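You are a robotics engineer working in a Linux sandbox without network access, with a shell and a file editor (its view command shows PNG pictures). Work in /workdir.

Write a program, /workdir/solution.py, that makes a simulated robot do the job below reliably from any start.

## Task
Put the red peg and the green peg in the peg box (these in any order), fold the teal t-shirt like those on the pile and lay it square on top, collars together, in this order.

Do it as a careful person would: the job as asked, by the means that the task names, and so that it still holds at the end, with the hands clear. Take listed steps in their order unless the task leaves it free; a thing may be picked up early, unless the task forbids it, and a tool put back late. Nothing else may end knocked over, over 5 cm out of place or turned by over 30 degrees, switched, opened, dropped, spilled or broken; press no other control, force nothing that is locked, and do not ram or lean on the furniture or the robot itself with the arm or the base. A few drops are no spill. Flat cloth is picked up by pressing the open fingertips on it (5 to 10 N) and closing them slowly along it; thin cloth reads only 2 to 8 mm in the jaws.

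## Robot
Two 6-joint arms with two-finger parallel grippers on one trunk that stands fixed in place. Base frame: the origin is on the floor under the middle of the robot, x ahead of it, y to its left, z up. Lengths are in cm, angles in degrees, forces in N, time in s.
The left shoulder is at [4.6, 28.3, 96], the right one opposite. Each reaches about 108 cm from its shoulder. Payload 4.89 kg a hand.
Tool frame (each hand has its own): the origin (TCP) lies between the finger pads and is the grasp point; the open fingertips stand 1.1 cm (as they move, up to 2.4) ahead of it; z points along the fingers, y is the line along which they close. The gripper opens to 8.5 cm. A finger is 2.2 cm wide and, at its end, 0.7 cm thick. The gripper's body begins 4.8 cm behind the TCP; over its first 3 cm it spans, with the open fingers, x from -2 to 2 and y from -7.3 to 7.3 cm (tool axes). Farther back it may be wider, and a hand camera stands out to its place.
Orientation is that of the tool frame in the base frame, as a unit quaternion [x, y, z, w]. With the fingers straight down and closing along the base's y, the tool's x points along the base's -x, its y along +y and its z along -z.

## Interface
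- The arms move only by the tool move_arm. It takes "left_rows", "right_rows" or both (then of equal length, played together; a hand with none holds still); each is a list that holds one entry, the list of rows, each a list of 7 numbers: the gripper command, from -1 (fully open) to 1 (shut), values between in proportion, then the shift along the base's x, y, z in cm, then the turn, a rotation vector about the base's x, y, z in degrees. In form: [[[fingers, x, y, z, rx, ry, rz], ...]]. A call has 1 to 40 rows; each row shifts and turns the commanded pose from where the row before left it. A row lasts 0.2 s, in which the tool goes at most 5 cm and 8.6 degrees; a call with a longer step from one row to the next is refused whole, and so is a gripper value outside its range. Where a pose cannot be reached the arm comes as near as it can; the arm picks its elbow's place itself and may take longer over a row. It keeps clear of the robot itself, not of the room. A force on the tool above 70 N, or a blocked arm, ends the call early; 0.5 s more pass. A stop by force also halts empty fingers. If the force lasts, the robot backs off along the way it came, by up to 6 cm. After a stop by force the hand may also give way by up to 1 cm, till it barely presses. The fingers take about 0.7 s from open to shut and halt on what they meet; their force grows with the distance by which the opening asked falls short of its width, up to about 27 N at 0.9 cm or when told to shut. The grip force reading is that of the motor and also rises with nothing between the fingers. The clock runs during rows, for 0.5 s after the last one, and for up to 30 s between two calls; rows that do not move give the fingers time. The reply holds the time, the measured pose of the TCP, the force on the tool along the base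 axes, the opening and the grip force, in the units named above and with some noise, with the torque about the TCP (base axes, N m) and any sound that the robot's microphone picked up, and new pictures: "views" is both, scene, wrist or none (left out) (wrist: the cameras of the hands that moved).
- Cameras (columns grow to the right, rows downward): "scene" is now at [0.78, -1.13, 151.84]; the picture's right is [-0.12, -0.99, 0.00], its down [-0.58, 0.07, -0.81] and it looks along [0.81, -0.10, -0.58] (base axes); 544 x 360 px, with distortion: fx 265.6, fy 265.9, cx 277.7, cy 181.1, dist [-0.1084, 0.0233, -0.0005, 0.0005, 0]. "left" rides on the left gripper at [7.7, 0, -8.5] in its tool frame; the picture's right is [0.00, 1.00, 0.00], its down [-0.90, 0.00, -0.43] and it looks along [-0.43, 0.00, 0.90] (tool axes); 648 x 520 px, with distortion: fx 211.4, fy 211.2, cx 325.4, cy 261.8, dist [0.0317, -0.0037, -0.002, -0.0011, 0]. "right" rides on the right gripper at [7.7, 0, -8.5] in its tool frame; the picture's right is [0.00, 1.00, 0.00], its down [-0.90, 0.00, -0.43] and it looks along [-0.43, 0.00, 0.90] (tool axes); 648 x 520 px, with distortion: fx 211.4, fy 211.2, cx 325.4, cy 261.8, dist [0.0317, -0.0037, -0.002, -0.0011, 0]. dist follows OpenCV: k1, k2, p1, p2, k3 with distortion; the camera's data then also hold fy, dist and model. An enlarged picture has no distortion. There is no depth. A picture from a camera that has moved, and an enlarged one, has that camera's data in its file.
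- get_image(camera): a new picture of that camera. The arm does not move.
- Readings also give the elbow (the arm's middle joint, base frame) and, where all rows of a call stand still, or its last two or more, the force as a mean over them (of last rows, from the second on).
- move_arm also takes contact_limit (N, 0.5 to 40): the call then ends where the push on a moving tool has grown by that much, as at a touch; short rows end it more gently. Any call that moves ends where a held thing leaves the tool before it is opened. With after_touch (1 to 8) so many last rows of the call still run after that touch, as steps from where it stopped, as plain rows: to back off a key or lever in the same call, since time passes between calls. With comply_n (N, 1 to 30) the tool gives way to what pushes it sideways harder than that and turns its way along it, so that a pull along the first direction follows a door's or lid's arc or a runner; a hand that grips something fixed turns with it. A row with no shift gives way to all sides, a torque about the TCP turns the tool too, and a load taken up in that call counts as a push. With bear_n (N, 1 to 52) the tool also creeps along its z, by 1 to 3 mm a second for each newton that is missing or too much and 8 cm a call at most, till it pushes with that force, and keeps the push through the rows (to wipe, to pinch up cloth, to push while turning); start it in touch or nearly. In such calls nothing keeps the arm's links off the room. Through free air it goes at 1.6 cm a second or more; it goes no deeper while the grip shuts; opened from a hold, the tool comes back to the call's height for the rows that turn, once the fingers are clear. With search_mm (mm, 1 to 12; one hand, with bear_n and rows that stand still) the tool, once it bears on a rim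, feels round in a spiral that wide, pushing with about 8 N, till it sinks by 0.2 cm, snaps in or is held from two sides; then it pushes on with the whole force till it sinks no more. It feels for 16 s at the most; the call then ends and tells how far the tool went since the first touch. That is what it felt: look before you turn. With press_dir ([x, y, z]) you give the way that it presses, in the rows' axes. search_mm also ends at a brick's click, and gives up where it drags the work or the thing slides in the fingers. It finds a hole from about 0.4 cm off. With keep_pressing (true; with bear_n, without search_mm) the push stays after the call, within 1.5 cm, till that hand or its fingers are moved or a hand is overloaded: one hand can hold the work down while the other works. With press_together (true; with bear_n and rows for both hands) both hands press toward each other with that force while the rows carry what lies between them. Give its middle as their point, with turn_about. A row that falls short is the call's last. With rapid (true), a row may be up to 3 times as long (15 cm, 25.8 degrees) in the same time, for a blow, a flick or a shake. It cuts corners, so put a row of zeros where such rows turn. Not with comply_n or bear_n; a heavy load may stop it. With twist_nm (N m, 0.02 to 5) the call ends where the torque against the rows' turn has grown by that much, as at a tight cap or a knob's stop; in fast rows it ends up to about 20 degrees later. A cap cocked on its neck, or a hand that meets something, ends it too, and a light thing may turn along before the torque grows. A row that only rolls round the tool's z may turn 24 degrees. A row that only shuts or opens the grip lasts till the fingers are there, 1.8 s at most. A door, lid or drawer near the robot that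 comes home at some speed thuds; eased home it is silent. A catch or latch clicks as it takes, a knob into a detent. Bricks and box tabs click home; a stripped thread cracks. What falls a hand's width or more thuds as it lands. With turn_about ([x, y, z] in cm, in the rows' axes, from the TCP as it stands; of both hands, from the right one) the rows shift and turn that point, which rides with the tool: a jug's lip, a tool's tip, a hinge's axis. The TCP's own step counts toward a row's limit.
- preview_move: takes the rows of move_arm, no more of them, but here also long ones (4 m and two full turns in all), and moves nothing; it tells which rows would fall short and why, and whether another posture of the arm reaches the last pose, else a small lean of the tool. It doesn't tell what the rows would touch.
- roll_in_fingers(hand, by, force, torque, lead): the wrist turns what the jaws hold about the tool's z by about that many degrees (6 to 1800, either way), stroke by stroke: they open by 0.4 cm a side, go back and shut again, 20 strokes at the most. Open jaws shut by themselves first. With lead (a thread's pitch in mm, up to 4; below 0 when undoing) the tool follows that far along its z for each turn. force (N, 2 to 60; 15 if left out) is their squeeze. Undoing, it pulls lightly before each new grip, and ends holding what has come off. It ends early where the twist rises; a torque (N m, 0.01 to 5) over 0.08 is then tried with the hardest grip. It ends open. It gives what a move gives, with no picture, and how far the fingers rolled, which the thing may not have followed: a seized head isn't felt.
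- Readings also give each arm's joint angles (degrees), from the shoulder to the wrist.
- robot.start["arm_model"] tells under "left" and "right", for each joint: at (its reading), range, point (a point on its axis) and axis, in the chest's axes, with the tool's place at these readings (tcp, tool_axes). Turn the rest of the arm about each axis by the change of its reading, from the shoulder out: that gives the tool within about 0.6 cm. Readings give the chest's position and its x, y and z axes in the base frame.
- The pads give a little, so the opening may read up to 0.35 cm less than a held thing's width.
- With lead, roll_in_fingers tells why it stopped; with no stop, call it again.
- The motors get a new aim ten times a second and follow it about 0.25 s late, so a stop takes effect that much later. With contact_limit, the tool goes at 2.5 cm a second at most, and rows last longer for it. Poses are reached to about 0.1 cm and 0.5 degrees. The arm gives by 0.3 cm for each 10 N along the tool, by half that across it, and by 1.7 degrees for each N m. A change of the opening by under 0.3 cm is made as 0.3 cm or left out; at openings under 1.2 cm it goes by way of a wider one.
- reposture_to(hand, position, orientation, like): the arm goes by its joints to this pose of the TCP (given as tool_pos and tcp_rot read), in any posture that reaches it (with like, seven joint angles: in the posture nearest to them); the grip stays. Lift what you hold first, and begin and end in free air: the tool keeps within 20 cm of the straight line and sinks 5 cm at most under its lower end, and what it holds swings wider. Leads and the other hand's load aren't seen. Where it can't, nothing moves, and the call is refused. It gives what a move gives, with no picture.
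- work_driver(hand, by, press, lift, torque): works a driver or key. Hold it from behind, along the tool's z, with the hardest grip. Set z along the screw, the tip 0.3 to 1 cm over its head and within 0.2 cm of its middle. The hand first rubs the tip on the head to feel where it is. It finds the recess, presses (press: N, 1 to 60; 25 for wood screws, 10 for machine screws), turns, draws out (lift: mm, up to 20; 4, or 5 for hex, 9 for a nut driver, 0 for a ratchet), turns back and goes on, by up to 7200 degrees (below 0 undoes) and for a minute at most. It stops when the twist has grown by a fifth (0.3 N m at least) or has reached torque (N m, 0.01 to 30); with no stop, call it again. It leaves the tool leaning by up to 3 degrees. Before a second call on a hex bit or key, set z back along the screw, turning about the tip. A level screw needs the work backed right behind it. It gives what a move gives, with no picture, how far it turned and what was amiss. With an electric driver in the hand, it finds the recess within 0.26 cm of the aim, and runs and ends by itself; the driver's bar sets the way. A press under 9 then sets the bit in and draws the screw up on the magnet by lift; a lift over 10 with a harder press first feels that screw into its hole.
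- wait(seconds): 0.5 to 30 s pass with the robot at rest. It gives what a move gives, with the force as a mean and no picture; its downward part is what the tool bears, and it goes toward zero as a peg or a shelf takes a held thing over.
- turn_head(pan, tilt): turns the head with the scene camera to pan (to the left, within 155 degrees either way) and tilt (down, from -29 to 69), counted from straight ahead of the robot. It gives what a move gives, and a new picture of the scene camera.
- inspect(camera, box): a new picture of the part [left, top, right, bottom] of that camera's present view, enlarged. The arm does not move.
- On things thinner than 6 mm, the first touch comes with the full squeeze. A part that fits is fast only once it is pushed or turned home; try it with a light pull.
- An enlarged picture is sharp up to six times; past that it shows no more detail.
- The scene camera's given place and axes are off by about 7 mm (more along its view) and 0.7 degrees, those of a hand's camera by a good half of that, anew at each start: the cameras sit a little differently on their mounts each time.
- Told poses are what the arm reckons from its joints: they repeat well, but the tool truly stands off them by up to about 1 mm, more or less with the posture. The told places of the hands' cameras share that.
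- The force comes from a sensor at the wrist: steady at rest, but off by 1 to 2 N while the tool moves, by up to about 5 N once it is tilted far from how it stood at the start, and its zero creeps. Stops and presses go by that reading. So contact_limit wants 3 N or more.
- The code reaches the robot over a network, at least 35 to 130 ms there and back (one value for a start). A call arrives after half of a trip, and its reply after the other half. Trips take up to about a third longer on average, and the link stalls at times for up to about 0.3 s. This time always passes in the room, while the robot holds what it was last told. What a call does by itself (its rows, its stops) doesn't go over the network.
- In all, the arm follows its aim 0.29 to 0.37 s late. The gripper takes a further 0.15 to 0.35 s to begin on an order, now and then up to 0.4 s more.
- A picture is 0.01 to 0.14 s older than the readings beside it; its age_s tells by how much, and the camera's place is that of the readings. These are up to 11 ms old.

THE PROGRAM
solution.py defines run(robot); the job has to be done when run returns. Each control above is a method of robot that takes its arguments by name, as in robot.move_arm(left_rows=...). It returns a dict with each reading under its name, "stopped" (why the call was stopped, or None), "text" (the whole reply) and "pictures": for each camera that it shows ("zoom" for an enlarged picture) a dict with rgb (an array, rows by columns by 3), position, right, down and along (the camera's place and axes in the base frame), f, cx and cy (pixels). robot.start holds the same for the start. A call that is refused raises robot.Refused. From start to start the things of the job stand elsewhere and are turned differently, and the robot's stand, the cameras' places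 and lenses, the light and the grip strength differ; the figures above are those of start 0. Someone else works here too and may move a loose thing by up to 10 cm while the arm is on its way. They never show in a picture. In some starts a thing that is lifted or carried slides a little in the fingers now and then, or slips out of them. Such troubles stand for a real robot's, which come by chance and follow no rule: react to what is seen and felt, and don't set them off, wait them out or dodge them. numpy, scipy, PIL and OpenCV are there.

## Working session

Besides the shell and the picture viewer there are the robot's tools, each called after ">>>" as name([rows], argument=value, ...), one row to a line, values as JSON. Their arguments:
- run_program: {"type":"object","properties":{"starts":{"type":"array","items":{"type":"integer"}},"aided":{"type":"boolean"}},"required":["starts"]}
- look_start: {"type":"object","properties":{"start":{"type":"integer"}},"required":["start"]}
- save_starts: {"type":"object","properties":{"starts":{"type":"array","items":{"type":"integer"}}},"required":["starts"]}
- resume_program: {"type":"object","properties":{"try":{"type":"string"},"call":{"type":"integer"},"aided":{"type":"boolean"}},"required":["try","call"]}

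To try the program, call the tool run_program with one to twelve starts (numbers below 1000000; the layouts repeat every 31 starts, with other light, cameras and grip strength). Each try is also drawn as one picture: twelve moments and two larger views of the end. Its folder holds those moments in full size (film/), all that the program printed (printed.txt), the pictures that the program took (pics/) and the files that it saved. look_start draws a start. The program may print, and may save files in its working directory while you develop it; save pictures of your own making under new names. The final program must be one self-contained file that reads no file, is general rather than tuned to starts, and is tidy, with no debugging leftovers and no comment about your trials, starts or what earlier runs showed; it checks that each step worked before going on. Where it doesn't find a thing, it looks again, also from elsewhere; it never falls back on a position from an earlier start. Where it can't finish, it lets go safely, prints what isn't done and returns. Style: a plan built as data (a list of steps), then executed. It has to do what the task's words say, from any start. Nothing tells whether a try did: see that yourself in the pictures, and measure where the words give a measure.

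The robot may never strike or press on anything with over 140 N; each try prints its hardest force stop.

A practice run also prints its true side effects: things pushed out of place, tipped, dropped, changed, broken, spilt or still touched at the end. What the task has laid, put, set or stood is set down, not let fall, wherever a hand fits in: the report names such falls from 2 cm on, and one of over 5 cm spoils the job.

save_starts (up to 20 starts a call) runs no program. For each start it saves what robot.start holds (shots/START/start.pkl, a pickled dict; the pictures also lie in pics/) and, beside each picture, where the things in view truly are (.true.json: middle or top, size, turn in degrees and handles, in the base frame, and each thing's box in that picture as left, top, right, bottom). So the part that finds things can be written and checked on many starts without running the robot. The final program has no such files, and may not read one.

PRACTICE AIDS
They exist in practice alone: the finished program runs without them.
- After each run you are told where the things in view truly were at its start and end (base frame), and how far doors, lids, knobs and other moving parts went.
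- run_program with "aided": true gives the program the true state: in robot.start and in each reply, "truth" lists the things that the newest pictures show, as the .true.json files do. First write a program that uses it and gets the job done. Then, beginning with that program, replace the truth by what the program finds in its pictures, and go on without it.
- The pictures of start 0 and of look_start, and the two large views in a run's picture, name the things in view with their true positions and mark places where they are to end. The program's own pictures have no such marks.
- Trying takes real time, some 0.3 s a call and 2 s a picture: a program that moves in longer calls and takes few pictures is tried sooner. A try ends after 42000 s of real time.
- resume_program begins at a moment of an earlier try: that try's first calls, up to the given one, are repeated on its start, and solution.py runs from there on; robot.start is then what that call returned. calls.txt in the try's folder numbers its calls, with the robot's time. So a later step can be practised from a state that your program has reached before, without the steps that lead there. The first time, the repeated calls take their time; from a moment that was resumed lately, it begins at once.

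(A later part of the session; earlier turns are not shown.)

```bash
cd /workdir/dev; cat p1_base.py
```

```text
"""Put two pegs in their box, fold a t-shirt and lay it on the pile of folded ones.

The shirt is stretched between its sleeves and drawn up over the table's edge, which smooths it; taken
by its hem it is drawn up once more, face down, and folded.  Laying it on the pile takes both hands,
so the pile is slid to where both reach and is pushed back to its place afterwards.
Lengths are in cm, angles in degrees.
"""
from collections import Counter, namedtuple

import cv2
import numpy as np
from scipy import ndimage, optimize
from scipy.spatial.transform import Rotation

HANDS = ('left', 'right')
SIDE = {'left': 1, 'right': -1}
OTHER = {'left': 'right', 'right': 'left'}
UP = np.array([0.0, 0.0, 1.0])
OPEN = 8.5
PAD_OUTLINE = [(1.4, -2.5), (1.4, 0.4), (0.95, 1.0), (-0.8, 1.0), (-1.0, 0.7), (-1.0, -2.5)]     # tool x, z

USUAL_TABLE_HEIGHT = 75.0
WOOD = (0.26, -0.42)        # log(red / green) and log(blue / green) of a wooden top
PEG_THICKNESS = 1.6
BOX_HEIGHT = 3.5
PILE_HEIGHT = 6.2

# The shirt's pattern: t runs from the tips of the collar to the hem, s across.
SHIRT_LENGTH = 48.7
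BODY_HALF_WIDTH = 17.2
PRINT_FROM_HEM = 27.0
COLLAR_PROFILE = {0.0: 1.1, 3.0: 0.8, 5.5: 0.0, 7.0: 0.95, 10.0: 2.15, 14.4: 4.1}      # s: t

# Where it is held.
SLEEVE_SPAN = 50.0
CORNER_HOLD = 44.2          # t
SLEEVE_HOLD = 15.0          # t
FOLD_MARGIN = 1.0           # a side is turned over this far inside the finished edge
COLLAR_LEAD = 0.7           # the collar is laid this far past the hem

# A pinch at the edge of the cloth: how much it takes in, with what opening, and how far from the sides.
Pinch = namedtuple('Pinch', 'bite opening inset')
EDGE_PINCH = Pinch(2.8, 3.7, 1.8)
COLLAR_PINCH = Pinch(3.2, 4.0, 1.7)
PACKET_PINCH = Pinch(3.8, 5.2, 2.8)
PACKET_DIP = 0.0
CLOTH_PRESS = 6.3           # N
ARM_STIFFNESS = 25.0        # N/cm


class Trouble(Exception):
    """A step did not work."""


class Miss(Trouble):
    """A step did not work, but left everything as it was."""


# ---------------------------------------------------------------- geometry

def vec(*values):
    return np.array(values, float)


def heading(az):
    return vec(np.cos(np.radians(az)), np.sin(np.radians(az)), 0)


def azimuth(v):
    return float(np.degrees(np.arctan2(v[1], v[0])))


def wrap(angle, period=360):
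    return (angle + period / 2) % period - period / 2


def gap(p, q):
    return float(np.hypot(p[0] - q[0], p[1] - q[1]))


def level(p, z):
    return vec(p[0], p[1], z)


def turn(axis, angle):
    return Rotation.from_rotvec(axis * angle, degrees=True)


class Frame:
    """A place on the table and a direction."""

    def __init__(self, origin, az):
        self.origin, self.az = np.array(origin, float), az
        self.x, self.y = heading(az), heading(az + 90)

    def at(self, ahead=0.0, left=0.0, up=0.0):
        return self.origin + ahead * self.x + left * self.y + up * UP

    def local(self, points):
        shift = np.asarray(points)[..., :2] - self.origin[:2]
        return np.stack([shift @ self.x[:2], shift @ self.y[:2]], -1)

    def moved(self, ahead=0.0, left=0.0, angle=0.0):
        return Frame(self.at(ahead, left), self.az + angle)


class Rect(Frame):
    """A rectangle round its frame's origin."""

    def __init__(self, origin, az, length, width):
        super().__init__(origin, az)
        self.length, self.width = length, width

    def corners(self):
        return np.array([self.at(a * self.length / 2, b * self.width / 2)
                         for a, b in ((1, 1), (-1, 1), (-1, -1), (1, -1))])

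    def placed(self, origin, az):
        return Rect(origin, az, self.length, self.width)

    def facing(self, az):
        """The same rectangle, with the one of its four directions that lies nearest to az."""
        quarters = round(wrap(az - self.az) / 90)
        size = (self.width, self.length) if quarters % 2 else (self.length, self.width)
        return Rect(self.origin, wrap(self.az + 90 * quarters), *size)


# ---------------------------------------------------------------- arms

def tool(yaw, tilt=0.0, towards=None):
    """Fingers down and closing across yaw, their tips then swung by tilt towards a direction."""
    towards = yaw if towards is None else towards
    return turn(heading(towards - 90), tilt) * turn(UP, yaw) * Rotation.from_quat([0, 1, 0, 0])


def tip_lead(opening):
    """How far the fingertips stand ahead of the grasp point."""
    return 2.4 - 1.3 * (opening / OPEN) ** 2.2


def corner_drop(rot):
    """How far a leaning fingertip's lower corner lies under its middle."""
    return 1.1 * abs(rot.as_matrix()[2, 0])


def slant(rot):
    """The angle between the fingers and the vertical."""
    return np.degrees(np.arccos(np.clip(-rot.as_matrix()[2, 2], -1, 1)))


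def arm_base(hand):
    return vec(6, 42 * SIDE[hand], 96)


def outward(hand, point):
    return azimuth(point - arm_base(hand))


def nearest_hand(point):
    return min(HANDS, key=lambda hand: gap(point, arm_base(hand)))


def margins(hand, tip, rot):
    """What the arm has to spare at this fingertip pose: in its stretch and in its joints' ranges."""
    upper, fore = 42.5, 39.2
    x_axis, _, z_axis = rot.as_matrix().T
    wrist = tip - 26.6 * z_axis - arm_base(hand)
    pan = azimuth(wrist) + SIDE[hand] * np.degrees(np.arcsin(13.4 / max(np.hypot(*wrist[:2]), 13.5)))
    link = np.cross(z_axis, heading(pan + 90))
    link /= max(np.linalg.norm(link), 1e-9)
    out, up = (wrist - 10 * link) @ heading(pan), (wrist - 10 * link)[2]
    span = np.hypot(out, up)
    elbow = np.arccos(np.clip((span ** 2 - upper ** 2 - fore ** 2) / (2 * upper * fore), -1, 1))
    shoulder = np.arctan2(out, up) - np.arctan2(fore * np.sin(elbow), upper + fore * np.cos(elbow))
    pitch = shoulder + elbow + np.arctan2(link[2], link @ heading(pan))
    roll = np.arctan2(z_axis @ np.cross(link, x_axis), -link @ x_axis)
    spare = vec(112, 150, 273, 175) - np.degrees([shoulder, elbow, pitch, abs(roll)])
    return 81.5 - span, spare.min() / 3


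def slack(hand, tip, rot):
    return min(margins(hand, tip, rot))


def leaned(hand, tip, rot, tilt):
    """This orientation with the fingertips swung away from the arm's base."""
    return turn(heading(outward(hand, tip) - 90), tilt) * rot


def stretched(hand, tip, rot):
    """This orientation, leaned outward as far as the arm's length calls for."""
    for tilt in range(0, 80):
        if margins(hand, tip, leaned(hand, tip, rot, tilt))[0] > 0.6:
            return leaned(hand, tip, rot, tilt)
    return rot


def reach(lane, across, tilt=44):
    """How far along a lane both hands reach at table height, each that far to its side of the middle."""
    for ahead in np.arange(SHIRT_LENGTH, 10, -0.5):
        tips = {hand: lane.at(ahead, SIDE[hand] * across, 2) for hand in HANDS}
        if all(margins(hand, tip, leaned(hand, tip, tool(lane.az), tilt))[0] > 0.8 for hand, tip in tips.items()):
            break
    return ahead


def least_tilt(poses, least=0, most=34):
    """The smallest tilt at which all of poses(tilt), as (hand, tip, rot), can be reached; else None."""
    for tilt in np.arange(least, most + 1, 2.0):
        if all(slack(*pose) > 0.8 for pose in poses(tilt)):
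            return tilt
    return None


def natural_yaw(hand, point, axis):
    """The direction along an axis that points away from the arm."""
    away = outward(hand, point) - 10 * SIDE[hand]
    return away + wrap(axis - away, 180)


def upright(hand, points, axis, least=0, most=34):
    """An orientation that closes across the axis, with level fingertips, and reaches all points."""
    yaw = natural_yaw(hand, points[0], axis)
    tilt = least_tilt(lambda t: [(hand, p, tool(yaw, t)) for p in points], least, most)
    return None if tilt is None else tool(yaw, tilt)


def pair(frame, ahead, up, width, tilt=0.0, lean=0.0):
    """Both hands side by side, closing along the frame, tilted forward and leaning apart."""
    return {hand: (frame.at(ahead, SIDE[hand] * width / 2, up),
                   turn(frame.x, -SIDE[hand] * lean) * tool(frame.az - 90 * SIDE[hand], tilt, frame.az))
            for hand in HANDS}


def listed(key):
    return [(hand, *key[hand][:2]) for hand in HANDS if hand in key]


def jaws(opening, hands=HANDS, rows=1):
    return dict({hand: (None, None, opening) for hand in hands}, rows=rows)


def opened(key, opening, rows=3):
    return dict({hand: (tip, rot, opening) for hand, tip, rot in listed(key)}, rows=rows)


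def pause(rows=1):
    return {'rows': rows}


class Arms:
    """Moves the fingertips through keys: {hand: (tip, rot, opening), 'rows': at least, 'step': cm a row}.

    What a key leaves out stays as it is.
    """

    def __init__(self, robot):
        self.robot, self.reading = robot, robot.start
        self.opening = {hand: robot.start[hand + '_opening'] for hand in HANDS}

    def rot(self, hand):
        return Rotation.from_quat(self.reading[hand + '_tcp_rot'])

    def tip(self, hand):
        return vec(*self.reading[hand + '_tool_pos']) + tip_lead(self.opening[hand]) * self.rot(hand).apply(UP)

    def width(self, hand):
        return self.reading[hand + '_opening']

    def bearing(self, hand):
        return self.reading[hand + '_wrist_force'][2]

    def holds(self, hand):
        return self.opening[hand] == 0 and self.width(hand) > 0.08

    def rows(self, keys):
        hands = [hand for hand in HANDS if any(hand in key for key in keys)]
        rows = {hand: [] for hand in hands}
        state = {hand: (self.tip(hand), self.rot(hand), self.opening[hand]) for hand in hands}
        for key in keys:
            count, step, legs = key.get('rows', 1), key.get('step', 4.9), {}
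            for hand in hands:
                tip0, rot0, open0 = state[hand]
                asked = (*key.get(hand, ()), None, None, None)
                tip, rot, opening = (old if new is None else new for new, old in zip(asked, state[hand]))
                rot = stretched(hand, tip + (tip_lead(0) - tip_lead(opening)) * rot.apply(UP), rot)
                shift = tip - tip_lead(opening) * rot.apply(UP) - tip0 + tip_lead(open0) * rot0.apply(UP)
                twist = (rot * rot0.inv()).as_rotvec(degrees=True)
                legs[hand], state[hand] = (open0, opening, shift, twist), (tip, rot, opening)
                count = max(count, int(np.ceil(np.linalg.norm(shift) / step)),
                            int(np.ceil(np.linalg.norm(twist) / (1.7 * max(step, 5)))))
            for hand, (open0, opening, shift, twist) in legs.items():
                for width in np.linspace(open0, opening, count + 1)[1:]:
                    grip = np.clip(1 - 2 * width / OPEN, -1, 1)
                    rows[hand].append([float(x) for x in (grip, *shift / count, *twist / count)])
        return rows, state

    def move(self, *keys, feel=None):
        """Play the keys.  With feel (N) the move may end at a touch; tells whether it did."""
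        rows, goal = self.rows(keys)
        options = {'contact_limit': feel} if feel else {}
        if any(key.get('step', 0) > 5 for key in keys):
            options['rapid'] = True
        for first in range(0, len(next(iter(rows.values()))), 40):
            part = {hand + '_rows': [own[first:first + 40]] for hand, own in rows.items()}
            self.reading = self.robot.move_arm(**part, **options)
            if self.reading['stopped']:
                break
        before = dict(self.opening)
        self.opening.update({hand: goal[hand][2] for hand in goal})
        missed = any(np.linalg.norm(self.tip(hand) - goal[hand][0]) > 2.5 for hand in goal)
        if self.reading['stopped'] or missed:
            for hand in goal:
                shut = self.width(hand) < 2.2 and 0 in (before[hand], goal[hand][2])
                self.opening[hand] = 0 if shut else self.width(hand)
            if not (feel and self.reading['stopped']):
                raise Trouble(self.reading['stopped'] or 'an arm fell short of its aim')
        return bool(self.reading['stopped'])
```

```bash
cd /workdir/dev; cat p2_vision.py; cat hooks.py
```

```text
# ---------------------------------------------------------------- pictures

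def project(picture, points):
    shift = points - np.asarray(picture['position'])
    depth = shift @ np.asarray(picture['along'])
    x, y = (shift @ np.asarray(picture[axis]) / np.maximum(depth, 1e-3) for axis in ('right', 'down'))
    r2 = np.minimum(x * x + y * y, 10)
    if picture.get('dist') is not None:
        k1, k2, p1, p2, k3 = picture['dist']
        gain = 1 + k1 * r2 + k2 * r2 ** 2 + k3 * r2 ** 3
        x, y = (x * gain + 2 * p1 * x * y + p2 * (r2 + 2 * x * x),
                y * gain + p1 * (r2 + 2 * y * y) + 2 * p2 * x * y)
    pixels = np.stack([picture['f'] * x + picture['cx'], picture.get('fy', picture['f']) * y + picture['cy']], -1)
    pixels[(depth <= 0) | (r2 > 4.5)] = -1000
    return pixels.astype(np.float32)


def see_mount(picture, tcp, rot):
    """How far a hand's camera sits off its given place, in tool axes, by the dark pads of the open fingers."""
    light = cv2.GaussianBlur(np.log(picture['rgb'].max(-1).astype(np.float32) + 10), (0, 0), 0.8)
    points, normals = sampled([PAD_OUTLINE], 0.2)
    probes = np.array([np.vstack([np.insert(points + out * normals, 1, side * 4.265, axis=1) for side in (1, -1)])
                       for out in (0.12, -0.12)])

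    def contrast(shifts):
        pixels = project(picture, tcp + (probes - shifts[..., None, None, :]) @ rot.as_matrix().T)
        values = ndimage.map_coordinates(light, [pixels[..., 1], pixels[..., 0]], order=1)
        return np.tanh(2 * (values[..., 0, :] - values[..., 1, :])).mean(-1)

    shifts = np.mgrid[-1.2:1.21:0.15, -1.05:1.06:0.15, -1.8:1.81:0.2].reshape(3, -1).T
    start = shifts[contrast(shifts).argmax()]
    best = optimize.minimize(lambda shift: -contrast(shift), start, method='Nelder-Mead',
                             options={'xatol': 0.01, 'initial_simplex': start + 0.1 * np.eye(4, 3)})
    return best.x if -best.fun > 0.75 else None


def chroma(rgb):
    logs = np.log(rgb.astype(np.float32) + 4)
    return np.stack([logs[..., 0] - logs[..., 1], logs[..., 2] - logs[..., 1], logs[..., 1]], -1)


def disc(radius):
    size = 2 * int(round(radius)) + 1
    return cv2.getStructuringElement(cv2.MORPH_ELLIPSE, (size, size))


class Top:
    """A picture redrawn from above at one height, and sorted into colours measured against the table's."""

    def __init__(self, picture, centre, z, half=45, scale=4):
        self.scale, self.z, self.eye = scale, z, np.asarray(picture['position'])
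        self.corner = vec(centre[0], centre[1]) - half + 0.5 / scale
        steps = np.arange(int(2 * half * scale)) / scale
        self.grid = np.stack(np.meshgrid(self.corner[0] + steps, self.corner[1] + steps, indexing='ij'), -1)
        pixels = project(picture, np.dstack([self.grid, np.full(self.grid.shape[:2], z)]))
        rgb = cv2.GaussianBlur(np.ascontiguousarray(picture['rgb']), (3, 3), 0.7)
        inside = ((pixels > 1) & (pixels < vec(rgb.shape[1], rgb.shape[0]) - 2)).all(-1)
        inside[[0, -1]] = inside[:, [0, -1]] = False
        sample = chroma(rgb[::4, ::4]).reshape(-1, 3)
        wood = sample[(np.abs(sample[:, :2] - WOOD) < 0.12).all(-1)]
        wood = np.median(wood, 0) if len(wood) > 50 else vec(*WOOD, 4.8)
        a, b, light = np.moveaxis(chroma(cv2.remap(rgb, pixels, None, cv2.INTER_LINEAR)) - wood, -1, 0)
        grey = (a > -0.42) & (a < -0.09) & (b > 0.17) & (b < 0.6)
        self.seen = inside & ~self.grown(self.cleaned(grey & (light < -0.95), 0.5), 0.8)
        self.table = inside & (np.abs(a) < 0.12) & (np.abs(b) < 0.14)
        self.blue = inside & (a < -0.3) & (b > 0.66)
        self.teal = inside & (a < -0.4) & (b > 0.2) & (b < 0.66) & (b < 0.1 - 0.85 * a) & (light > -1.3)
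        self.red = inside & (a > 0.28) & (b > -0.15)
        self.green = inside & (a < -0.33) & (b < 0.12)
        self.white = inside & grey & (light > -0.5)

    def grown(self, mask, radius):
        return cv2.dilate(mask.astype(np.uint8), disc(radius * self.scale)) > 0

    def cleaned(self, mask, radius):
        return cv2.morphologyEx(mask.astype(np.uint8), cv2.MORPH_OPEN, disc(radius * self.scale)) > 0

    def closed(self, mask, radius):
        return ndimage.binary_fill_holes(~self.cleaned(~mask, radius))

    def hull(self, blob):
        corners = cv2.convexHull(cv2.findNonZero(blob.astype(np.uint8)))
        return cv2.fillConvexPoly(np.zeros(blob.shape, np.uint8), corners, 1) > 0

    def area(self, mask):
        return mask.sum() / self.scale ** 2

    def blobs(self, mask, least, most):
        labels, _ = ndimage.label(mask)
        areas = np.bincount(labels.ravel()) / self.scale ** 2
        return [labels == i for i in np.argsort(-areas) if i and least <= areas[i] <= most][:12]

    def rim_share(self, blob, mask):
        rim = self.grown(blob, 2.2) & ~self.grown(blob, 1.0) & self.seen
        return mask[rim].mean() if rim.any() else 0.0

    def contour(self, blob):
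        line = max(cv2.findContours(blob.astype(np.uint8), cv2.RETR_EXTERNAL, cv2.CHAIN_APPROX_NONE)[0], key=len)
        return line[:, 0, ::-1] / self.scale + self.corner

    def rect(self, blob, z):
        (x, y), (length, width), az = cv2.minAreaRect(self.contour(blob).astype(np.float32))
        return Rect((x, y, z), az, length + 1 / self.scale, width + 1 / self.scale)

    def read(self, field, points):
        cells = (points - self.corner) * self.scale
        return ndimage.map_coordinates(field, [cells[..., 0], cells[..., 1]], order=1, mode='nearest')

    def fit(self, blob, lines, guesses, z, usable=None):
        """Lay lines (the blob on their right) on the blob's edge; gives their frame and the mean misfit."""
        inward = ndimage.distance_transform_edt(blob) - ndimage.distance_transform_edt(~blob) - blob + 0.5
        inward /= self.scale
        weight = (self.seen if usable is None else self.seen & usable).astype(float)
        points, normals = sampled(lines)
        offsets = vec(0, 1.5, -1.5)[:, None]
        probes = points + offsets[..., None] * normals

        def misfit(poses):
            x, y, angle = (poses[..., i, None, None] for i in range(3))
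            cos, sin = np.cos(angle / 15), np.sin(angle / 15)
            places = np.stack([x + cos * probes[..., 0] - sin * probes[..., 1],
                               y + sin * probes[..., 0] + cos * probes[..., 1]], -1)
            errors = np.minimum(np.abs(self.read(inward, places) - 0.9 * offsets), 1.5)
            counts = self.read(weight, places)
            hidden = 1 - counts.mean((-1, -2))
            return (errors * counts).mean((-1, -2)) + 0.4 * hidden + 3 * np.maximum(hidden - 0.45, 0)

        starts = np.array([[*guess.origin[:2], 15 * np.radians(guess.az)] for guess in guesses])
        simplex = np.vstack([np.zeros(3), 0.8 * np.eye(3)])
        best = min((optimize.minimize(misfit, start, method='Nelder-Mead',
                                      options={'xatol': 0.05, 'fatol': 0.003, 'initial_simplex': start + simplex})
                    for start in starts[np.argsort(misfit(starts))[:5]]), key=lambda result: result.fun)
        return Frame((*best.x[:2], z), wrap(np.degrees(best.x[2] / 15))), float(best.fun)


def sampled(lines, spacing=1.0):
    """Evenly spaced points along lines, and the normals to their right."""
    points, normals = [], []
    for start, end in (leg for line in lines for leg in zip(np.array(line[:-1]), np.array(line[1:]))):
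        length = np.linalg.norm(end - start)
        count = max(int(round(length / spacing)), 1)
        points += [start + (end - start) * (i + 0.5) / count for i in range(count)]
        normals += [vec(end[1] - start[1], start[0] - end[0]) / length] * count
    return np.array(points), np.array(normals)


def rect_line(rect):
    a, b = rect.length / 2, rect.width / 2
    return [(-a, -b), (-a, b), (a, b), (a, -b), (-a, -b)]


def collar_depth(s):
    return np.interp(abs(s), list(COLLAR_PROFILE), list(COLLAR_PROFILE.values()))


def collar_line(half_width):
    return [(collar_depth(s), s) for s in np.linspace(-half_width, half_width, 21)]


def hem_line(half_width, sides, t=SHIRT_LENGTH):
    """The hem at t, and that much of both sides."""
    return [(t - sides, half_width), (t, half_width), (t, -half_width), (t - sides, -half_width)]


def see_shirt(top, folded=False):
    cloth = top.cleaned(top.teal, 0.5)
    blobs = [blob for blob in top.blobs(cloth, 60, 6000) if top.rim_share(blob, top.table | top.white) > 0.4]
    blobs.sort(key=lambda blob: top.rim_share(blob, top.table) < 0.25)
    if not blobs:
        return None
    if folded:
        return top.hull(blobs[0])
    print_patch = top.grown(top.red, 0.6) & top.closed(blobs[0], 5) & ~top.table
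    return ndimage.binary_fill_holes(blobs[0] | print_patch)


def see_packet(top, blob, like):
    """The folded shirt's rectangle by the middles of its edges, and how far anything stands out of that."""
    rect, contour = top.rect(blob, like.origin[2]).facing(like.az), top.contour(blob)
    for _ in range(3):
        points, half = rect.local(contour), vec(rect.length, rect.width) / 2
        edges, slopes = np.zeros((2, 2)), []
        for axis in (0, 1):
            for end, side in enumerate((-1, 1)):
                edge = points[(np.abs(points[:, 1 - axis]) < 0.7 * half[1 - axis]) & (side * points[:, axis] > 0)]
                if len(edge) < 10:
                    return None, None
                slope, edges[end, axis] = np.polyfit(edge[:, 1 - axis], edge[:, axis], 1)
                slopes.append(slope if axis else -slope)
        rect = Rect(rect.at(*edges.mean(0)), rect.az + np.degrees(np.mean(slopes)), *(edges[1] - edges[0]))
    return rect, float((np.abs(rect.local(contour)) - vec(rect.length, rect.width) / 2).max())


def see_box(top, z):
    blobs = [blob for blob in top.blobs(top.closed(top.blue, 0.7), 70, 330) if top.rim_share(blob, top.table) > 0.4]
    return top.rect(blobs[0], z) if blobs else None


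def see_pile(top, z):
    """The top shirt of the pile, pointing from its print to its collar."""
    for blob in top.blobs(top.cleaned(top.closed(top.cleaned(top.white, 0.4) | top.red, 0.6), 2), 280, 800):
        if top.rim_share(blob, top.table) > 0.3 and top.area(blob & top.red) > 5:
            rect = top.rect(blob, z)
            return rect.facing(azimuth(rect.origin[:2] - top.grid[blob & top.red].mean(0)))
    return None


def see_peg(top, colour, z):
    found = []
    for blob in top.blobs(~top.cleaned(~getattr(top, colour), 0.4), 2.5, 32):
        points = top.grid[blob]
        axis = np.linalg.eigh(np.cov(points.T))[1][:, 1]
        spans = Frame(points.mean(0), azimuth(axis)).local(points)
        (near, right), (far, left) = np.percentile(spans, [1, 99], axis=0)
        bare = top.rim_share(blob, top.table | top.blue | top.green | top.red)
        if 4 < far - near < 11 and left - right < 5 and top.rim_share(blob, top.white) < 0.25:
            middle = points.mean(0) + axis * (near + far) / 2
            found.append((bare - 0.1 * abs(far - near - 7), Frame((*middle, z), azimuth(axis))))
    return max(found, key=lambda item: item[0])[1] if found else None


def see_edge(top, near):
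    """The table's edge on the robot's side, as a frame abreast of a point on the table, facing inward."""
    table = max(top.blobs(top.cleaned(top.closed(top.table, 0.8), 1), 500, 1e5), key=np.sum, default=None)
    if table is None:
        return None
    points = top.contour(table)
    points = points[top.read(top.grown(~top.seen, 1.5).astype(float), points) == 0] - near[:2]
    best = (0, None, None)
    for az in azimuth(near) + np.arange(-70, 70, 0.5):
        depths = points @ heading(az)[:2]
        counts, bins = np.histogram(depths, np.arange(-60, -2, 0.5))
        counts = counts[1:] + counts[:-1]
        if counts.max() > best[0]:
            best = (counts.max(), az, np.abs(depths - bins[counts.argmax() + 1]) < 0.7)
    if best[0] < 25 * top.scale:
        return None
    inliers = points[best[2]]
    az = best[1] + wrap(azimuth(np.linalg.eigh(np.cov(inliers.T))[1][:, 0]) - best[1], 180)
    return Frame(level(near, top.z) + heading(az) * (inliers.mean(0) @ heading(az)[:2]), az)


# ================= development wrapper =================
import sys, time, pickle, traceback
_LOG = open('log.txt', 'w')
def log(*a): _LOG.write(' '.join(map(str, a)) + '\n'); _LOG.flush()
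def _r(x, n=1): return str(np.round(np.asarray(x, float), n).tolist()).replace(' ', '')
def _s(v):
    if isinstance(v, Rect): return 'R(%s,%.0f,%.1fx%.1f)' % (_r(v.origin[:2]), v.az, v.length, v.width)
    if isinstance(v, Frame): return 'F(%s,%.0f)' % (_r(v.origin[:2]), v.az)
    if isinstance(v, (float, np.floating)): return '%.2f' % v
    if isinstance(v, tuple): return '(' + ','.join(_s(x) for x in v) + ')'
    if isinstance(v, np.ndarray): return _r(v) if v.size < 7 else '.'
    return str(v) if v is None or isinstance(v, (str, int, bool)) else '.'
_SKIP = ('move', 'travel', 'picture', 'view', 'f', 'call', '<lambda>', 'run', '_run', '<module>', 'look_at_lane', 'look')
def _where():
    f, names = sys._getframe(2), []
    while f and f.f_code.co_name != '_main':
        if f.f_globals is globals(): names.append(f.f_code.co_name)
        f = f.f_back
    keep = [n for n in names if n not in _SKIP]
    return '.'.join(keep[:2][::-1]) + ('~' if 'travel' in names else '')
class Proxy:
    def __init__(s, robot): s.r = robot; s.start = robot.start; s.Refused = robot.Refused; s.n = 0; s.t0 = time.time(); s.truth = {}; s.scene = robot.start['pictures'].get('scene')
    def __getattr__(s, name):
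        def call(**kw):
            w = _where(); s.n += 1; r = getattr(s.r, name)(**kw); hs = [h for h in HANDS if h + '_rows' in kw]
            for t in r.get('truth') or []:
                if t['name'] != 'folded t-shirt' or t['centre'][2] > 78.5: s.truth[t['name']] = t
            if hs and (not w.endswith('~') or r['stopped']):
                log(s.n, w, 'n%d t%.1f r%d' % (len(kw[hs[0] + '_rows'][0]), r['clock'], time.time() - s.t0),
                    *['%s%s F%s o%.2f' % (h[0], _r(r[h + '_tool_pos']), _r(r[h + '_wrist_force'], 0), r[h + '_opening']) for h in hs],
                    (r['stopped'] or '')[:100], [l[:160] for l in r['text'].split('\n') if 'short' in l or 'reach' in l or 'sound' in l] or '')
            for cam, p in (r.get('pictures') or {}).items():
                if cam == 'scene': s.scene = p
                nm = '%03d_%s' % (s.n, w.split('.')[-1].replace('~', '')); p = dict(p, truth=r.get('truth')); pickle.dump(p, open(nm + '.pkl', 'wb'))
                t = [t for t in r.get('truth') or [] if 'teal' in t['name']]
                log(s.n, 'PIC', nm, cam, 't%.1f' % r.get('clock', 0), *([_r(t[0]['own_corners']), _r(t[0]['neck']), t[0]['top_z'], _r(t[0]['corners']) if 'packet' in nm else ''] if t and CLOTH[0] else []))
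            if hs and w in HANDPICS:
                for cam in HANDS:
                    s.n += 1; pickle.dump(s.r.get_image(camera=cam)['pictures'][cam], open('%03d_h%s_%s.pkl' % (s.n, cam[0], w.split('.')[-1]), 'wb'))
            if hs and CLOTH[0] and ZOOM[0] and not w.endswith('~') and w.split('.')[-1] not in NOZOOM and r[hs[0] + '_opening'] < 5:
                zs = max(r[h + '_tool_pos'][2] for h in hs) - 74; job = JOB[0]
                look(s, job.lane.at(18, -12 if 'stack' in w else 0, 4 if zs < 25 else 18), 62 if zs < 25 else 80, w.split('.')[-1])
            return r
        return call
CLOTH = [False]; VAR = {}; HANDPICS = []
def _watch(cls, name, after=None, before=None):
    g = getattr(cls, name)
    def f(self, *a, **k):
        if before: before(self, *a)
        v = g(self, *a, **k)
        if after: after(self, v, *a)
        return v
    setattr(cls, name, f)
def _err(job, thing, v):
    t = job.robot.truth.get({'box': 'peg box', 'pile': 'folded t-shirt', 'red': 'red peg', 'green': 'green peg'}.get(thing))
    if t and v: return 'err %s %.0f tilt %s z %s' % (_r(v.origin[:2] - t['centre'][:2]), wrap(v.az - t['yaw'], 90), t['tilt'], t['centre'][2])
    return ''
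def look(px, centre, size, nm):
    p = px.scene; c = project(p, np.array([centre]))[0]; d = size * p['f'] / np.linalg.norm(centre - p['position'])
    r = px.r.inspect(camera='scene', box=[int(max(c[0] - d * .6, 0)), int(max(c[1] - d * .5, 0)), int(min(c[0] + d * .6, 543)), int(min(c[1] + d * .5, 359))])
    px.n += 1; nm = '%03d_z_%s' % (px.n, nm); pickle.dump(dict(list(r['pictures'].values())[0], truth=r.get('truth')), open(nm + '.pkl', 'wb'))
    t = [t for t in r.get('truth') or [] if 'teal' in t['name']]
    log(px.n, 'ZOOM', *([_r(t[0]['own_corners']), _r(t[0]['neck']), t[0]['top_z']] if t else []))
JOB = []; ZOOM = [True]; NOZOOM = ('pinch', 'press', 'touch', 'slide_pile', 'restore_pile', 'move_box')
_watch(Job, 'detect', lambda j, v, thing, p, *a: log('   see', thing, _s(v), _err(j, thing, v)) if len(a) < 3 or a[1] < 60 or not v else None)
_watch(Job, 'track_pile', lambda j, v, *a: log('   track', _s(v), _err(j, 'pile', v)))
_watch(Top, 'fit', lambda j, v, *a: log('   fit', _s(v)))
_watch(Job, 'touch', lambda j, v, *a: log('   touch', _s(v)))
_watch(Job, 'survey', lambda j, v: log('   table', _s(j.table), _s(j.table_span), _s(j.z)))
_watch(Job, 'make_room', lambda j, v: log('   lane', _s(j.lane), _s(reach(j.lane, 4)), _s((j.fold_length, j.fold_width))))
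_see_packet = see_packet
def see_packet(*a):
    v = _see_packet(*a); log('   packet', _s(v)); return v
_watch(Job, 'fold_in', None, lambda j, *a: log('   fold_in', _s(a), 'edge', _s(j.edge_at(*a[:2]))))
_watch(Job, 'fit_strip', lambda j, v, *a: log('   widths', [(t, round(float(j.edge_at(1, t)), 1), round(float(j.edge_at(-1, t)), 1)) for t in (5, 12, 19, 25, 32, 44)]))
_watch(Job, 'layer_left', lambda j, v, *a: log('   layer_left', v))
_watch(Job, 'take_loose_end', None, lambda j: log('   loose_end', j.loose_end))
_see_mount = see_mount
def see_mount(*a):
    v = _see_mount(*a); log('   mount', _s(v)); return v
_watch(Job, 'spread', None, lambda j: CLOTH.__setitem__(0, True))
_print = print
def print(*a): log('PRINT', *a); _print(*a)
_run = run
def _main(robot):
    robot = Proxy(robot); setup(robot)
    for i, st in enumerate(PLAN):
        def f(job, *a, st=st):
            JOB[:] = [job]; log('STEP', st.name, 'call', robot.n); pickle.dump({k: (('F', v.__dict__) if isinstance(v, Frame) else v) for k, v in job.__dict__.items() if k not in ('robot', 'arms')} | {'_opening': job.arms.opening}, open('state%03d.st' % robot.n, 'wb'))
            return getattr(Job, st.action.__name__ if st.action.__name__ != 'f' else '', st.action)(job, *a)
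        f.orig = st.action; PLAN[i] = st._replace(action=f)
    for i, st in enumerate(PLAN):
        if st.again_from: PLAN[i] = st._replace(again_from=[s.action for s in PLAN if s.action.orig is st.again_from][0])
    try: _run(robot)
    except Exception as e: log(traceback.format_exc()); _print('CRASH', repr(e))
def run(robot): _main(robot)
def setup(robot): pass
def which(robot, keys):
    p = np.array(robot.start['left_tool_pos'] + robot.start['right_tool_pos'] + list(robot.start['pictures']['scene']['position']))
    return min(keys, key=lambda n: np.abs(p - keys[n]).sum())
def few_tries(n=1):
    for i, st in enumerate(PLAN):
        if st.action.__name__ in ('turn_over', 'fold_hem_corners', 'slide_on', 'fold_sleeves', 'fold_half'): PLAN[i] = st._replace(tries=n)
def lenient(*names):
    for name in names:
        def f(self, *a, g=getattr(Job, name), name=name):
            try: return g(self, *a)
            except Trouble as e:
                if 'hand has no' in str(e) or isinstance(e, Miss): raise
                print('(ignored)', name, e)
        setattr(Job, name, f)
```

```bash
cd /workdir/dev; sed -n 1,440p p3_job.py
```

```text
# ---------------------------------------------------------------- the job

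Push = namedtuple('Push', 'cost hand path end')


def pushes(pile, home):
    """The pushes within reach that take the pile towards its place, each against one of its sides."""
    twist, found = wrap(home.az - pile.az), []
    for quarter in range(4):
        face = pile.facing(pile.az + 90 * quarter)
        halfway = face.moved(0, 0, twist / 2)
        ahead, left = halfway.local(home.origin)
        ahead = max(ahead, 0.1)
        left = np.clip(left, -0.5 * ahead, 0.5 * ahead)
        end = halfway.moved(ahead, left, twist / 2)
        back, aside = -face.length / 2 - 1.3, -face.length / 2 * left / ahead
        stations = [(face, back - 4), (face, back), (end, back), (end, back - 4)]
        for hand in HANDS:
            yaw = natural_yaw(hand, face.at(back), face.az) - face.az

            def path(lean):
                tips = [(frame.at(along, aside, 1.0 + lean / 25), frame.az) for frame, along in stations]
                return [(tip, leaned(hand, tip, tool(az + yaw, 18, az), lean)) for tip, az in tips]

            lean = least_tilt(lambda lean: [(hand, *pose) for pose in path(lean)], most=14)
            if lean is not None:
                cost = gap(end.origin, home.origin) + 0.03 * lean + 0.003 * gap(end.origin, arm_base(hand))
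                found.append(Push(cost, hand, path(lean), pile.placed(end.origin, home.az)))
    return found


class Job:
    """The steps of the job, and what they know of the table."""

    def __init__(self, robot):
        self.robot, self.arms = robot, Arms(robot)
        self.z = USUAL_TABLE_HEIGHT
        self.table = None           # on the near edge, facing inward
        self.table_span = None      # how far the table runs to the right and to the left of that frame
        self.lane = None            # on the near edge, in the middle of the work area
        self.places = {}            # where each thing was last seen
        self.mounts = {}            # how far the hands' cameras sit off their given places
        self.box_home = self.pile_home = self.pile_aside = self.pile = None
        self.pile_fetched = False
        self.pile_height = PILE_HEIGHT
        self.rider = None           # outline of the laid shirt in the pile's frame
        self.fold_width = self.fold_length = None
        self.loose_end = ('left', 90)       # the hand that starts spreading, and the bearing of its corner
        self.shirt = None           # at the collar, facing the hem
        self.outline = None         # the shirt's points in that frame
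        self.sleeves = None         # how far the sleeves reached to each side while the shirt lay flat
        self.packet = None          # the folded shirt, facing its collar
        self.misses = 0             # how often in a row the present step has missed

    @property
    def deeper(self):
        """What the misses add to the bite of the next pinch."""
        return 0.7 * min(self.misses, 2)

    # ------------------------------------------------------------ moving about

    def above(self, point, height):
        return level(point, self.z + height)

    def travel(self, goals, clear=12.0):
        """Go to {hand: (tip, rot, opening)} through free air, by way of a height that clears the things."""
        arms, rise, halfway, over = self.arms, {}, {}, {}
        for hand, (tip, rot, *_) in goals.items():
            start = arms.tip(hand)
            if start[2] < self.z + clear:
                rise[hand] = (self.above(start, clear),)
            over[hand] = (level(tip, max(tip[2], self.z + clear)), *goals[hand][1:])
            if (rot * arms.rot(hand).inv()).magnitude() > np.radians(110):
                middle = (level(start, max(start[2], self.z + clear)) + over[hand][0]) / 2
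                halfway[hand] = (middle, tool(outward(hand, middle)))
        down = {hand: goal for hand, goal in goals.items() if goal[0][2] < self.z + clear}
        arms.move(*[dict(key, step=step) for key, step in ((rise, 4.9), (halfway, 10), (over, 10), (down, 4.9)) if key],
                  pause())

    def parked(self, hand):
        return vec(45, 52 * SIDE[hand], self.z + 31), tool(-20 * SIDE[hand]), OPEN

    def alone(self, hand, pose):
        """Goals for one hand, with the other out of its way unless it is holding something."""
        other = OTHER[hand]
        busy = self.arms.holds(other) or gap(self.arms.tip(other), self.parked(other)[0]) < 2
        return {hand: pose} if busy else {hand: pose, other: self.parked(other)}

    def park(self):
        self.travel({hand: self.parked(hand) for hand in HANDS})

    def touch(self, hand, depth):
        """Go down till the fingertips touch; gives their height."""
        arms = self.arms
        if not arms.move({hand: (arms.tip(hand) - depth * UP,), 'step': 0.5}, feel=4):
            raise Trouble('felt nothing under the fingers')
        return arms.tip(hand)[2] - corner_drop(arms.rot(hand))

    # ------------------------------------------------------------ looking

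    def picture(self, hand):
        """A picture from a hand's camera, with that camera's true place."""
        arms, picture = self.arms, self.robot.get_image(camera=hand)['pictures'][hand]
        if self.mounts.get(hand) is None and arms.width(hand) > OPEN - 0.1:
            self.mounts[hand] = see_mount(picture, vec(*arms.reading[hand + '_tool_pos']), arms.rot(hand))
        if self.mounts.get(hand) is None:
            return picture
        return dict(picture, position=picture['position'] + arms.rot(hand).apply(self.mounts[hand]))

    def view(self, point, height=26.0, back=0.0, tilt=0.0, hand=None, az=None):
        """A picture from a hand that stands over a point, or that far back from it."""
        hand = hand or nearest_hand(point)
        az = outward(hand, point) if az is None else az
        tip = self.above(point - back * heading(az), height)
        for _ in range(20):
            if slack(hand, tip, tool(az, tilt)) > 0.8:
                break
            tip = tip - heading(outward(hand, tip))
        self.travel(self.alone(hand, (tip, tool(az, tilt), OPEN)))
        return self.picture(hand)

    def detect(self, thing, picture, centre, half, scale=4):
        if thing == 'box':
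            return see_box(Top(picture, centre, self.z + BOX_HEIGHT, half, scale), self.z)
        if thing == 'pile':
            return see_pile(Top(picture, centre, self.z + self.pile_height - 1, half, scale), self.z)
        top = Top(picture, centre, self.z + PEG_THICKNESS / 2, half, scale)
        if thing == 'shirt':
            blob = see_shirt(top)
            return None if blob is None else Frame((*top.grid[blob].mean(0), self.z), 0)
        return see_peg(top, thing, self.z)

    def glance(self, pan):
        """Look over the table with the head and note what shows."""
        picture = self.robot.turn_head(pan=pan, tilt=40)['pictures']['scene']
        centre = self.places.get('shirt', 90 * heading(pan))
        for thing in ('shirt', 'box', 'pile', 'red', 'green'):
            found = self.detect(thing, picture, centre, 65, 3)
            if found:
                self.places[thing] = found.origin
        return picture

    def find(self, thing):
        """See a thing from close above; if it isn't where it was, search with the head and the hands."""
        shirt = self.places['shirt']
        searches = [None, 0, shirt, shirt + 25 * self.table.y, shirt - 25 * self.table.y, 30, -30]
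        for search in searches:
            if isinstance(search, int):
                self.park()
                self.glance(search)
            elif search is not None:
                found = self.detect(thing, self.view(search, 36, 10), search, 55, 3)
                if not found:
                    continue
                self.places[thing] = found.origin
            for _ in range(2):
                place = self.places.get(thing)
                if place is None:
                    break
                height, back = (30, -2) if thing == 'pile' else (22, -3)
                found = self.detect(thing, self.view(place, height, back), place, 30)
                if not found:
                    break
                self.places[thing] = found.origin
                if gap(found.origin, place) < 5:
                    return found
        raise Trouble(f'cannot find the {thing}' + (' peg' if thing in ('red', 'green') else ''))

    def look_at_lane(self, ahead, height=38.0, left=0.0):
        """The shirt from above: the top view and the shirt's patch in it."""
        spot = self.lane.at(ahead, left)
        for hand in sorted((hand for hand in HANDS if not self.arms.holds(hand)), key=lambda hand: gap(spot, arm_base(hand))):
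            top = Top(self.view(spot, height, 0, 12, hand, self.lane.az), self.lane.at(22, left), self.z + 0.5)
            blob = see_shirt(top)
            if blob is not None:
                self.places['shirt'] = vec(*top.grid[blob].mean(0), self.z)
                return top, blob
        self.park()
        self.glance(0)
        raise Trouble('cannot see the shirt')

    def survey(self):
        for hand in HANDS:
            self.picture(hand)
        self.park()
        for pan in (0, -30, 30):
            self.glance(pan)
            if len(self.places) == 5:
                break
        if 'shirt' not in self.places:
            raise Trouble('cannot find the shirt')
        heap = self.places['shirt']
        scene = self.glance(round(azimuth(heap)))
        for back in (12, 22, 4):
            picture = self.view(heap, 34, back)
            self.table = see_edge(Top(picture, heap, self.z, 55, 3), heap)
            if self.table:
                break
        else:
            raise Trouble("cannot find the table's edge")
        self.feel_table(Top(picture, heap, self.z, 55, 3))
        self.table = see_edge(Top(picture, heap, self.z, 55, 3), heap) or self.table
        self.table.origin[2] = self.z
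        top = Top(scene, heap, self.z, 90, 2)
        bare = self.table.local(top.grid[max(top.blobs(top.cleaned(top.table, 2), 500, 1e5), key=np.sum)])
        self.table_span = np.percentile(bare[np.abs(bare[:, 0] - 22) < 14, 1], [0.3, 99.7])
        self.lane = self.table

    def feel_table(self, top):
        free = ndimage.distance_transform_edt(top.table) / top.scale
        spot = top.grid.reshape(-1, 2)[np.argmax(np.minimum(free, 7) - 0.05 * np.linalg.norm(top.grid, axis=-1))]
        spot = self.above(spot, 8)
        hand = nearest_hand(spot)
        self.travel(self.alone(hand, (spot, tool(outward(hand, spot)), 3.2)))
        self.z = self.touch(hand, 18)

    # ------------------------------------------------------------ pegs

    def stow_peg(self, colour):
        for _ in range(7):
            box, peg = self.find('box'), self.find(colour)
            if (np.abs(box.local(peg.origin)) < vec(box.length, box.width) / 2 - 1.5).all():
                return
            hand, tilt, relay = self.plan_carry(peg, box)
            try:
                if self.take_peg(hand, colour, peg, tilt):
                    self.carry_peg(hand, colour, box, tilt, relay)
            except Trouble:
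                self.let_go()
        raise Trouble(f'the {colour} peg does not get into the box')

    def plan_carry(self, peg, box):
        """The hand and its tilt, and a spot to hand the peg on if no hand reaches both it and the box."""
        def tilt_for(hand, goal, axis):
            return least_tilt(lambda t: [(hand, self.above(p, h), tool(natural_yaw(hand, p, az), t))
                                         for p, az in ((peg.origin, peg.az), (goal, axis)) for h in (0.5, 9)], most=28)

        def towards_box(hand):
            return box.facing(outward(hand, box.origin)).az

        ways = [(tilt_for(hand, box.origin + 2 * heading(outward(hand, box.origin)), towards_box(hand)), hand, None)
                for hand in HANDS]
        if all(way[0] is None for way in ways):
            relay = self.table.moved(5.5, self.table.local(self.places['shirt'])[1], 90)
            ways = [(tilt_for(hand, relay.origin, relay.az), hand, relay) for hand in HANDS]
        ways = [way for way in ways if way[0] is not None]
        if not ways:
            raise Trouble('a peg is out of reach')
        tilt, hand, relay = min(ways, key=lambda way: (way[0], gap(peg.origin, arm_base(way[1]))))
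        return hand, tilt, relay

    def take_peg(self, hand, colour, peg, tilt):
        arms = self.arms
        rot, opening = tool(natural_yaw(hand, peg.origin, peg.az), tilt), 4.6
        ahead, left = peg.local(self.places.get('pile', peg.at(0, 99)))
        if np.hypot(ahead, left) < 22:
            rot, opening = turn(peg.x, np.copysign(12, left)) * rot, 3.4
        self.travel(self.alone(hand, (self.above(peg.origin, 0.5) - 6 * rot.apply(UP), rot, opening)))
        now = self.detect(colour, self.picture(hand), peg.origin, 16, 6)
        if not now or gap(now.origin, peg.origin) > 2 or abs(wrap(now.az - peg.az, 180)) > 20:
            return False
        rot = turn(UP, wrap(now.az - peg.az, 180)) * rot
        grip = self.above(now.origin, 0.35 + corner_drop(rot) + 0.4 * opening * abs(rot.as_matrix()[2, 1]))
        arms.move({hand: (grip - 3.5 * rot.apply(UP), rot)})
        if arms.move({hand: (grip,), 'step': 0.5}, feel=8) and arms.tip(hand)[2] > grip[2] + 0.6:
            return False
        arms.move(jaws(0, [hand], 2), pause())
        if not 0.5 < arms.width(hand) < 2.6:
            arms.move(jaws(opening, [hand]))
            return False
        return True

    def carry_peg(self, hand, colour, box, tilt, relay):
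        arms = self.arms
        goal = relay or box.facing(outward(hand, box.origin))
        rot = tool(natural_yaw(hand, goal.origin, goal.az), tilt)
        heap = self.table.local(self.places['shirt'])[1]
        keys = [{hand: (self.above(arms.tip(hand), 5),)}]
        if not relay and (self.table.local(arms.tip(hand))[1] - heap) * (self.table.local(goal.origin)[1] - heap) < 0:
            keys.append({hand: (self.table.at(7, heap, 5.5),)})
        hover = self.above(goal.origin, 5 if relay else 9)
        arms.move(*keys, {hand: (hover + (0 if relay else 1) * heading(azimuth(hover)), rot)}, pause())
        spot, floor = goal.origin, 0.0
        if not relay:
            picture = self.picture(hand)
            now = self.detect('box', picture, box.origin, 24)
            if now and gap(now.origin, box.origin) > 3:
                self.places['box'] = now.origin
                return self.carry_peg(hand, colour, now, tilt, None)
            spot, floor = goal.at(0, 2.0 if colour == 'red' else -2.0), 0.4
        self.places[colour] = spot
        low = self.above(spot, floor + 0.4 + corner_drop(rot))
        arms.move({hand: (low + 5 * UP,)})
        if arms.move({hand: (low,), 'step': 0.5}, feel=5) and arms.tip(hand)[2] > low[2] + 2.2:
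            arms.move({hand: (low + 8 * UP,)})
            raise Trouble('the peg struck something')
        arms.move(jaws(2.9, [hand]), pause(), {hand: (low + 8 * UP,)})

    # ------------------------------------------------------------ making room

    def make_room(self):
        table = self.table
        box, pile = self.find('box'), self.find('pile')
        self.fold_width = self.fold_width or pile.width + 0.2
        self.fold_length = self.fold_length or pile.length + 1.0
        box_side, pile_side = table.local(box.corners())[:, 1].min(), table.local(pile.corners())[:, 1].max()
        box_room = self.table_span[1] - table.local(box.origin)[1] - 9
        pile_room = table.local(pile.origin)[1] - self.table_span[0] - 14

        def shifts(left):
            return max(left + 24.5 - box_side, 0), max(pile_side - left + 26, 0)

        def merit(left):
            box_shift, pile_shift = shifts(left)
            excess = max(box_shift - box_room, 0) + max(pile_shift - pile_room, 0)
            stacking = min(slack(*pose) for pose in listed(pair(table.moved(0, left - 24), 19, 8, 15, 0, 34)))
            return (0.4 * min(reach(table.moved(0, left), 4), 44) + min(stacking, 2)
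                    - excess - 0.02 * box_shift - 0.06 * pile_shift)

        left = max(np.arange(-40.0, 40.0), key=lambda v: merit(v) - 0.005 * abs(2 * v - box_side - pile_side))
        self.lane = table.moved(0, left)
        box_shift, pile_shift = shifts(left)
        self.pile_aside = Frame(pile.origin - min(pile_shift + 1, pile_room) * table.y, pile.az)
        if pile_shift > 1.5:
            self.slide_pile(self.pile_aside)
        if box_shift > 1.5:
            self.box_home = self.box_home or box
            self.move_box(Frame(box.origin + min(box_shift + 1, box_room) * table.y, box.az))

    def move_box(self, goal):
        """Take the box by a wall and set it down at the goal."""
        arms = self.arms
        for _ in range(4):
            box = self.find('box').facing(goal.az)
            if gap(box.origin, goal.origin) < 1.5 and abs(wrap(box.az - goal.az)) < 8:
                return
            hand, ways = nearest_hand((box.origin + goal.origin) / 2), []
            for a, b in ((1, 0), (0, 1), (-1, 0), (0, -1)):
                wall = (a * (box.length / 2 - 0.4), b * (box.width / 2 - 0.4), 2.2)
                rot = upright(hand, [box.at(*wall), goal.at(*wall)], box.az + 90 * abs(a), most=26)
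                if rot is not None:
                    ways.append((gap(box.at(*wall), arm_base(hand)) - 100 * rot.apply(-UP)[2], wall, rot))
            if not ways:
                raise Trouble('the box is out of reach')
            _, wall, rot = min(ways, key=lambda way: way[0])
            self.travel(self.alone(hand, (box.at(*wall) + 3.5 * UP, rot, 3.4)))
            if arms.move({hand: (box.at(*wall),), 'step': 0.5}, feel=6):
                continue
            arms.move(jaws(0, [hand], 2), pause())
            try:
                if arms.holds(hand):
                    self.places['box'] = goal.origin
                    arms.move({hand: (goal.at(*wall) + 0.1 * UP, turn(UP, wrap(goal.az - box.az)) * rot), 'step': 2}, pause())
            except Trouble:
                self.places['box'] = level(arms.tip(hand), self.z)
            arms.move(jaws(3, [hand]), pause())
        raise Trouble('the box does not go where it should')

    def restore_box(self):
        if self.box_home:
            self.move_box(self.box_home)
            self.box_home = None

    # ------------------------------------------------------------ the pile

    def track_pile(self, expected):
        """The pile's frame, from the outline of the uppermost shirt over the table."""
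        z = self.z + self.pile_height + (-1 if self.rider is None else 1)
        self.places['pile'] = expected.origin
        for height, back in ((32, -2), (38, 8)):
            top = Top(self.view(expected.origin, height, back), expected.origin, z, 32)
            shrink = (top.z - self.z) / (top.eye[2] - self.z)
            below = top.grid + (top.grid - top.eye[:2]) * shrink / (1 - shrink)
            ahead, left = np.moveaxis(self.table.local(below), -1, 0)
            usable = (ahead > 1) & (left > self.table_span[0] + 3)
            if self.rider is None:
                cloth = top.cleaned(top.closed(top.cleaned(top.white & usable, 0.4) | top.red, 0.6), 2)
                blob = min(top.blobs(cloth, 150, 900), key=lambda blob: gap(top.grid[blob].mean(0), expected.origin),
                           default=None)
                line = rect_line(self.pile_home)
            else:
                blob, line, usable = see_shirt(top, folded=True), self.rider, None
            if blob is not None:
                guesses = [Frame(origin, expected.az + angle) for angle in (-20, -10, 0, 10, 20)
                           for origin in (expected.origin, top.grid[blob].mean(0))]
                found, misfit = top.fit(blob, [line], guesses, self.z, usable)
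                if misfit < 0.8:
                    self.places['pile'] = found.origin
                    return self.pile_home.placed(found.origin, found.az)
        raise Trouble('cannot make out the pile')

    def slide_pile(self, goal):
        """Press on the bare pile and draw it along."""
        arms = self.arms
        if self.pile_home is None:
            self.pile_home = self.pile = self.find('pile')
        for _ in range(4):
            pile = self.pile = self.track_pile(self.pile)
            if gap(pile.origin, goal.origin) < 1.8 and abs(wrap(pile.az - goal.az)) < 6:
                return
            hand = nearest_hand((pile.origin + goal.origin) / 2)
            rot = upright(hand, [pile.at(0, 0, 9), goal.at(0, 0, 6)], pile.az)
            if rot is None:
                raise Trouble('the pile is out of reach')
            self.travel(self.alone(hand, (pile.at(0, 0, self.pile_height + 2.5), rot, 8.0)))
            self.pile_height = self.touch(hand, 6) - self.z
            press = arms.tip(hand) - 0.65 * UP
            self.pile = pile.placed(goal.origin, goal.az)
            arms.move({hand: (press,)}, pause(),
                      {hand: (level(goal.origin, press[2]), turn(UP, wrap(goal.az - pile.az)) * rot), 'step': 1.6}, pause())
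        raise Trouble('the pile does not slide')

    def fetch_pile(self):
        """Bring the pile beside the folded shirt, as far in on the table as both hands can still lay it."""
        side = self.lane.local(self.packet.corners())[:, 1].min() - self.fold_width / 2 - 3.5
        for ahead in np.arange(10.0, 5.0, -1):
            goal = self.lane.moved(ahead, side)
            if least_tilt(lambda lean: listed(pair(goal, 11, self.pile_height + 2, 15, 0, lean)), 14, 26):
                break
        self.pile_fetched = True
        self.slide_pile(goal)

    def clear_pile(self):
        """Lift a spoilt shirt off or away from the pile, and slide the pile aside again."""
        arms, lane = self.arms, self.lane
        top, blob = self.look_at_lane(9, 40, -12)
        if (np.abs(self.pile.local(top.grid[blob])) < vec(self.pile.length, self.pile.width) / 2 + 1).all(1).any():
            spot = self.above(top.grid.reshape(-1, 2)[ndimage.distance_transform_edt(blob).argmax()], self.pile_height + 7)
            hand = nearest_hand(spot)
            rot = stretched(hand, self.above(spot, 0), tool(outward(hand, spot)))
            self.travel(self.alone(hand, (spot, rot, 4.0)), self.pile_height + 10)
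            self.pinch({hand: (level(spot, self.touch(hand, self.pile_height + 9) - 0.1), rot)}, 4.0, 0)
            arms.move({hand: (self.above(spot, 45),)}, {hand: (lane.at(20, 6, 48), tool(lane.az - 60 * SIDE[hand]))}, pause(2))
            self.let_go()
        self.rider = None
        self.slide_pile(self.pile_aside)
        self.pile_fetched = False
```

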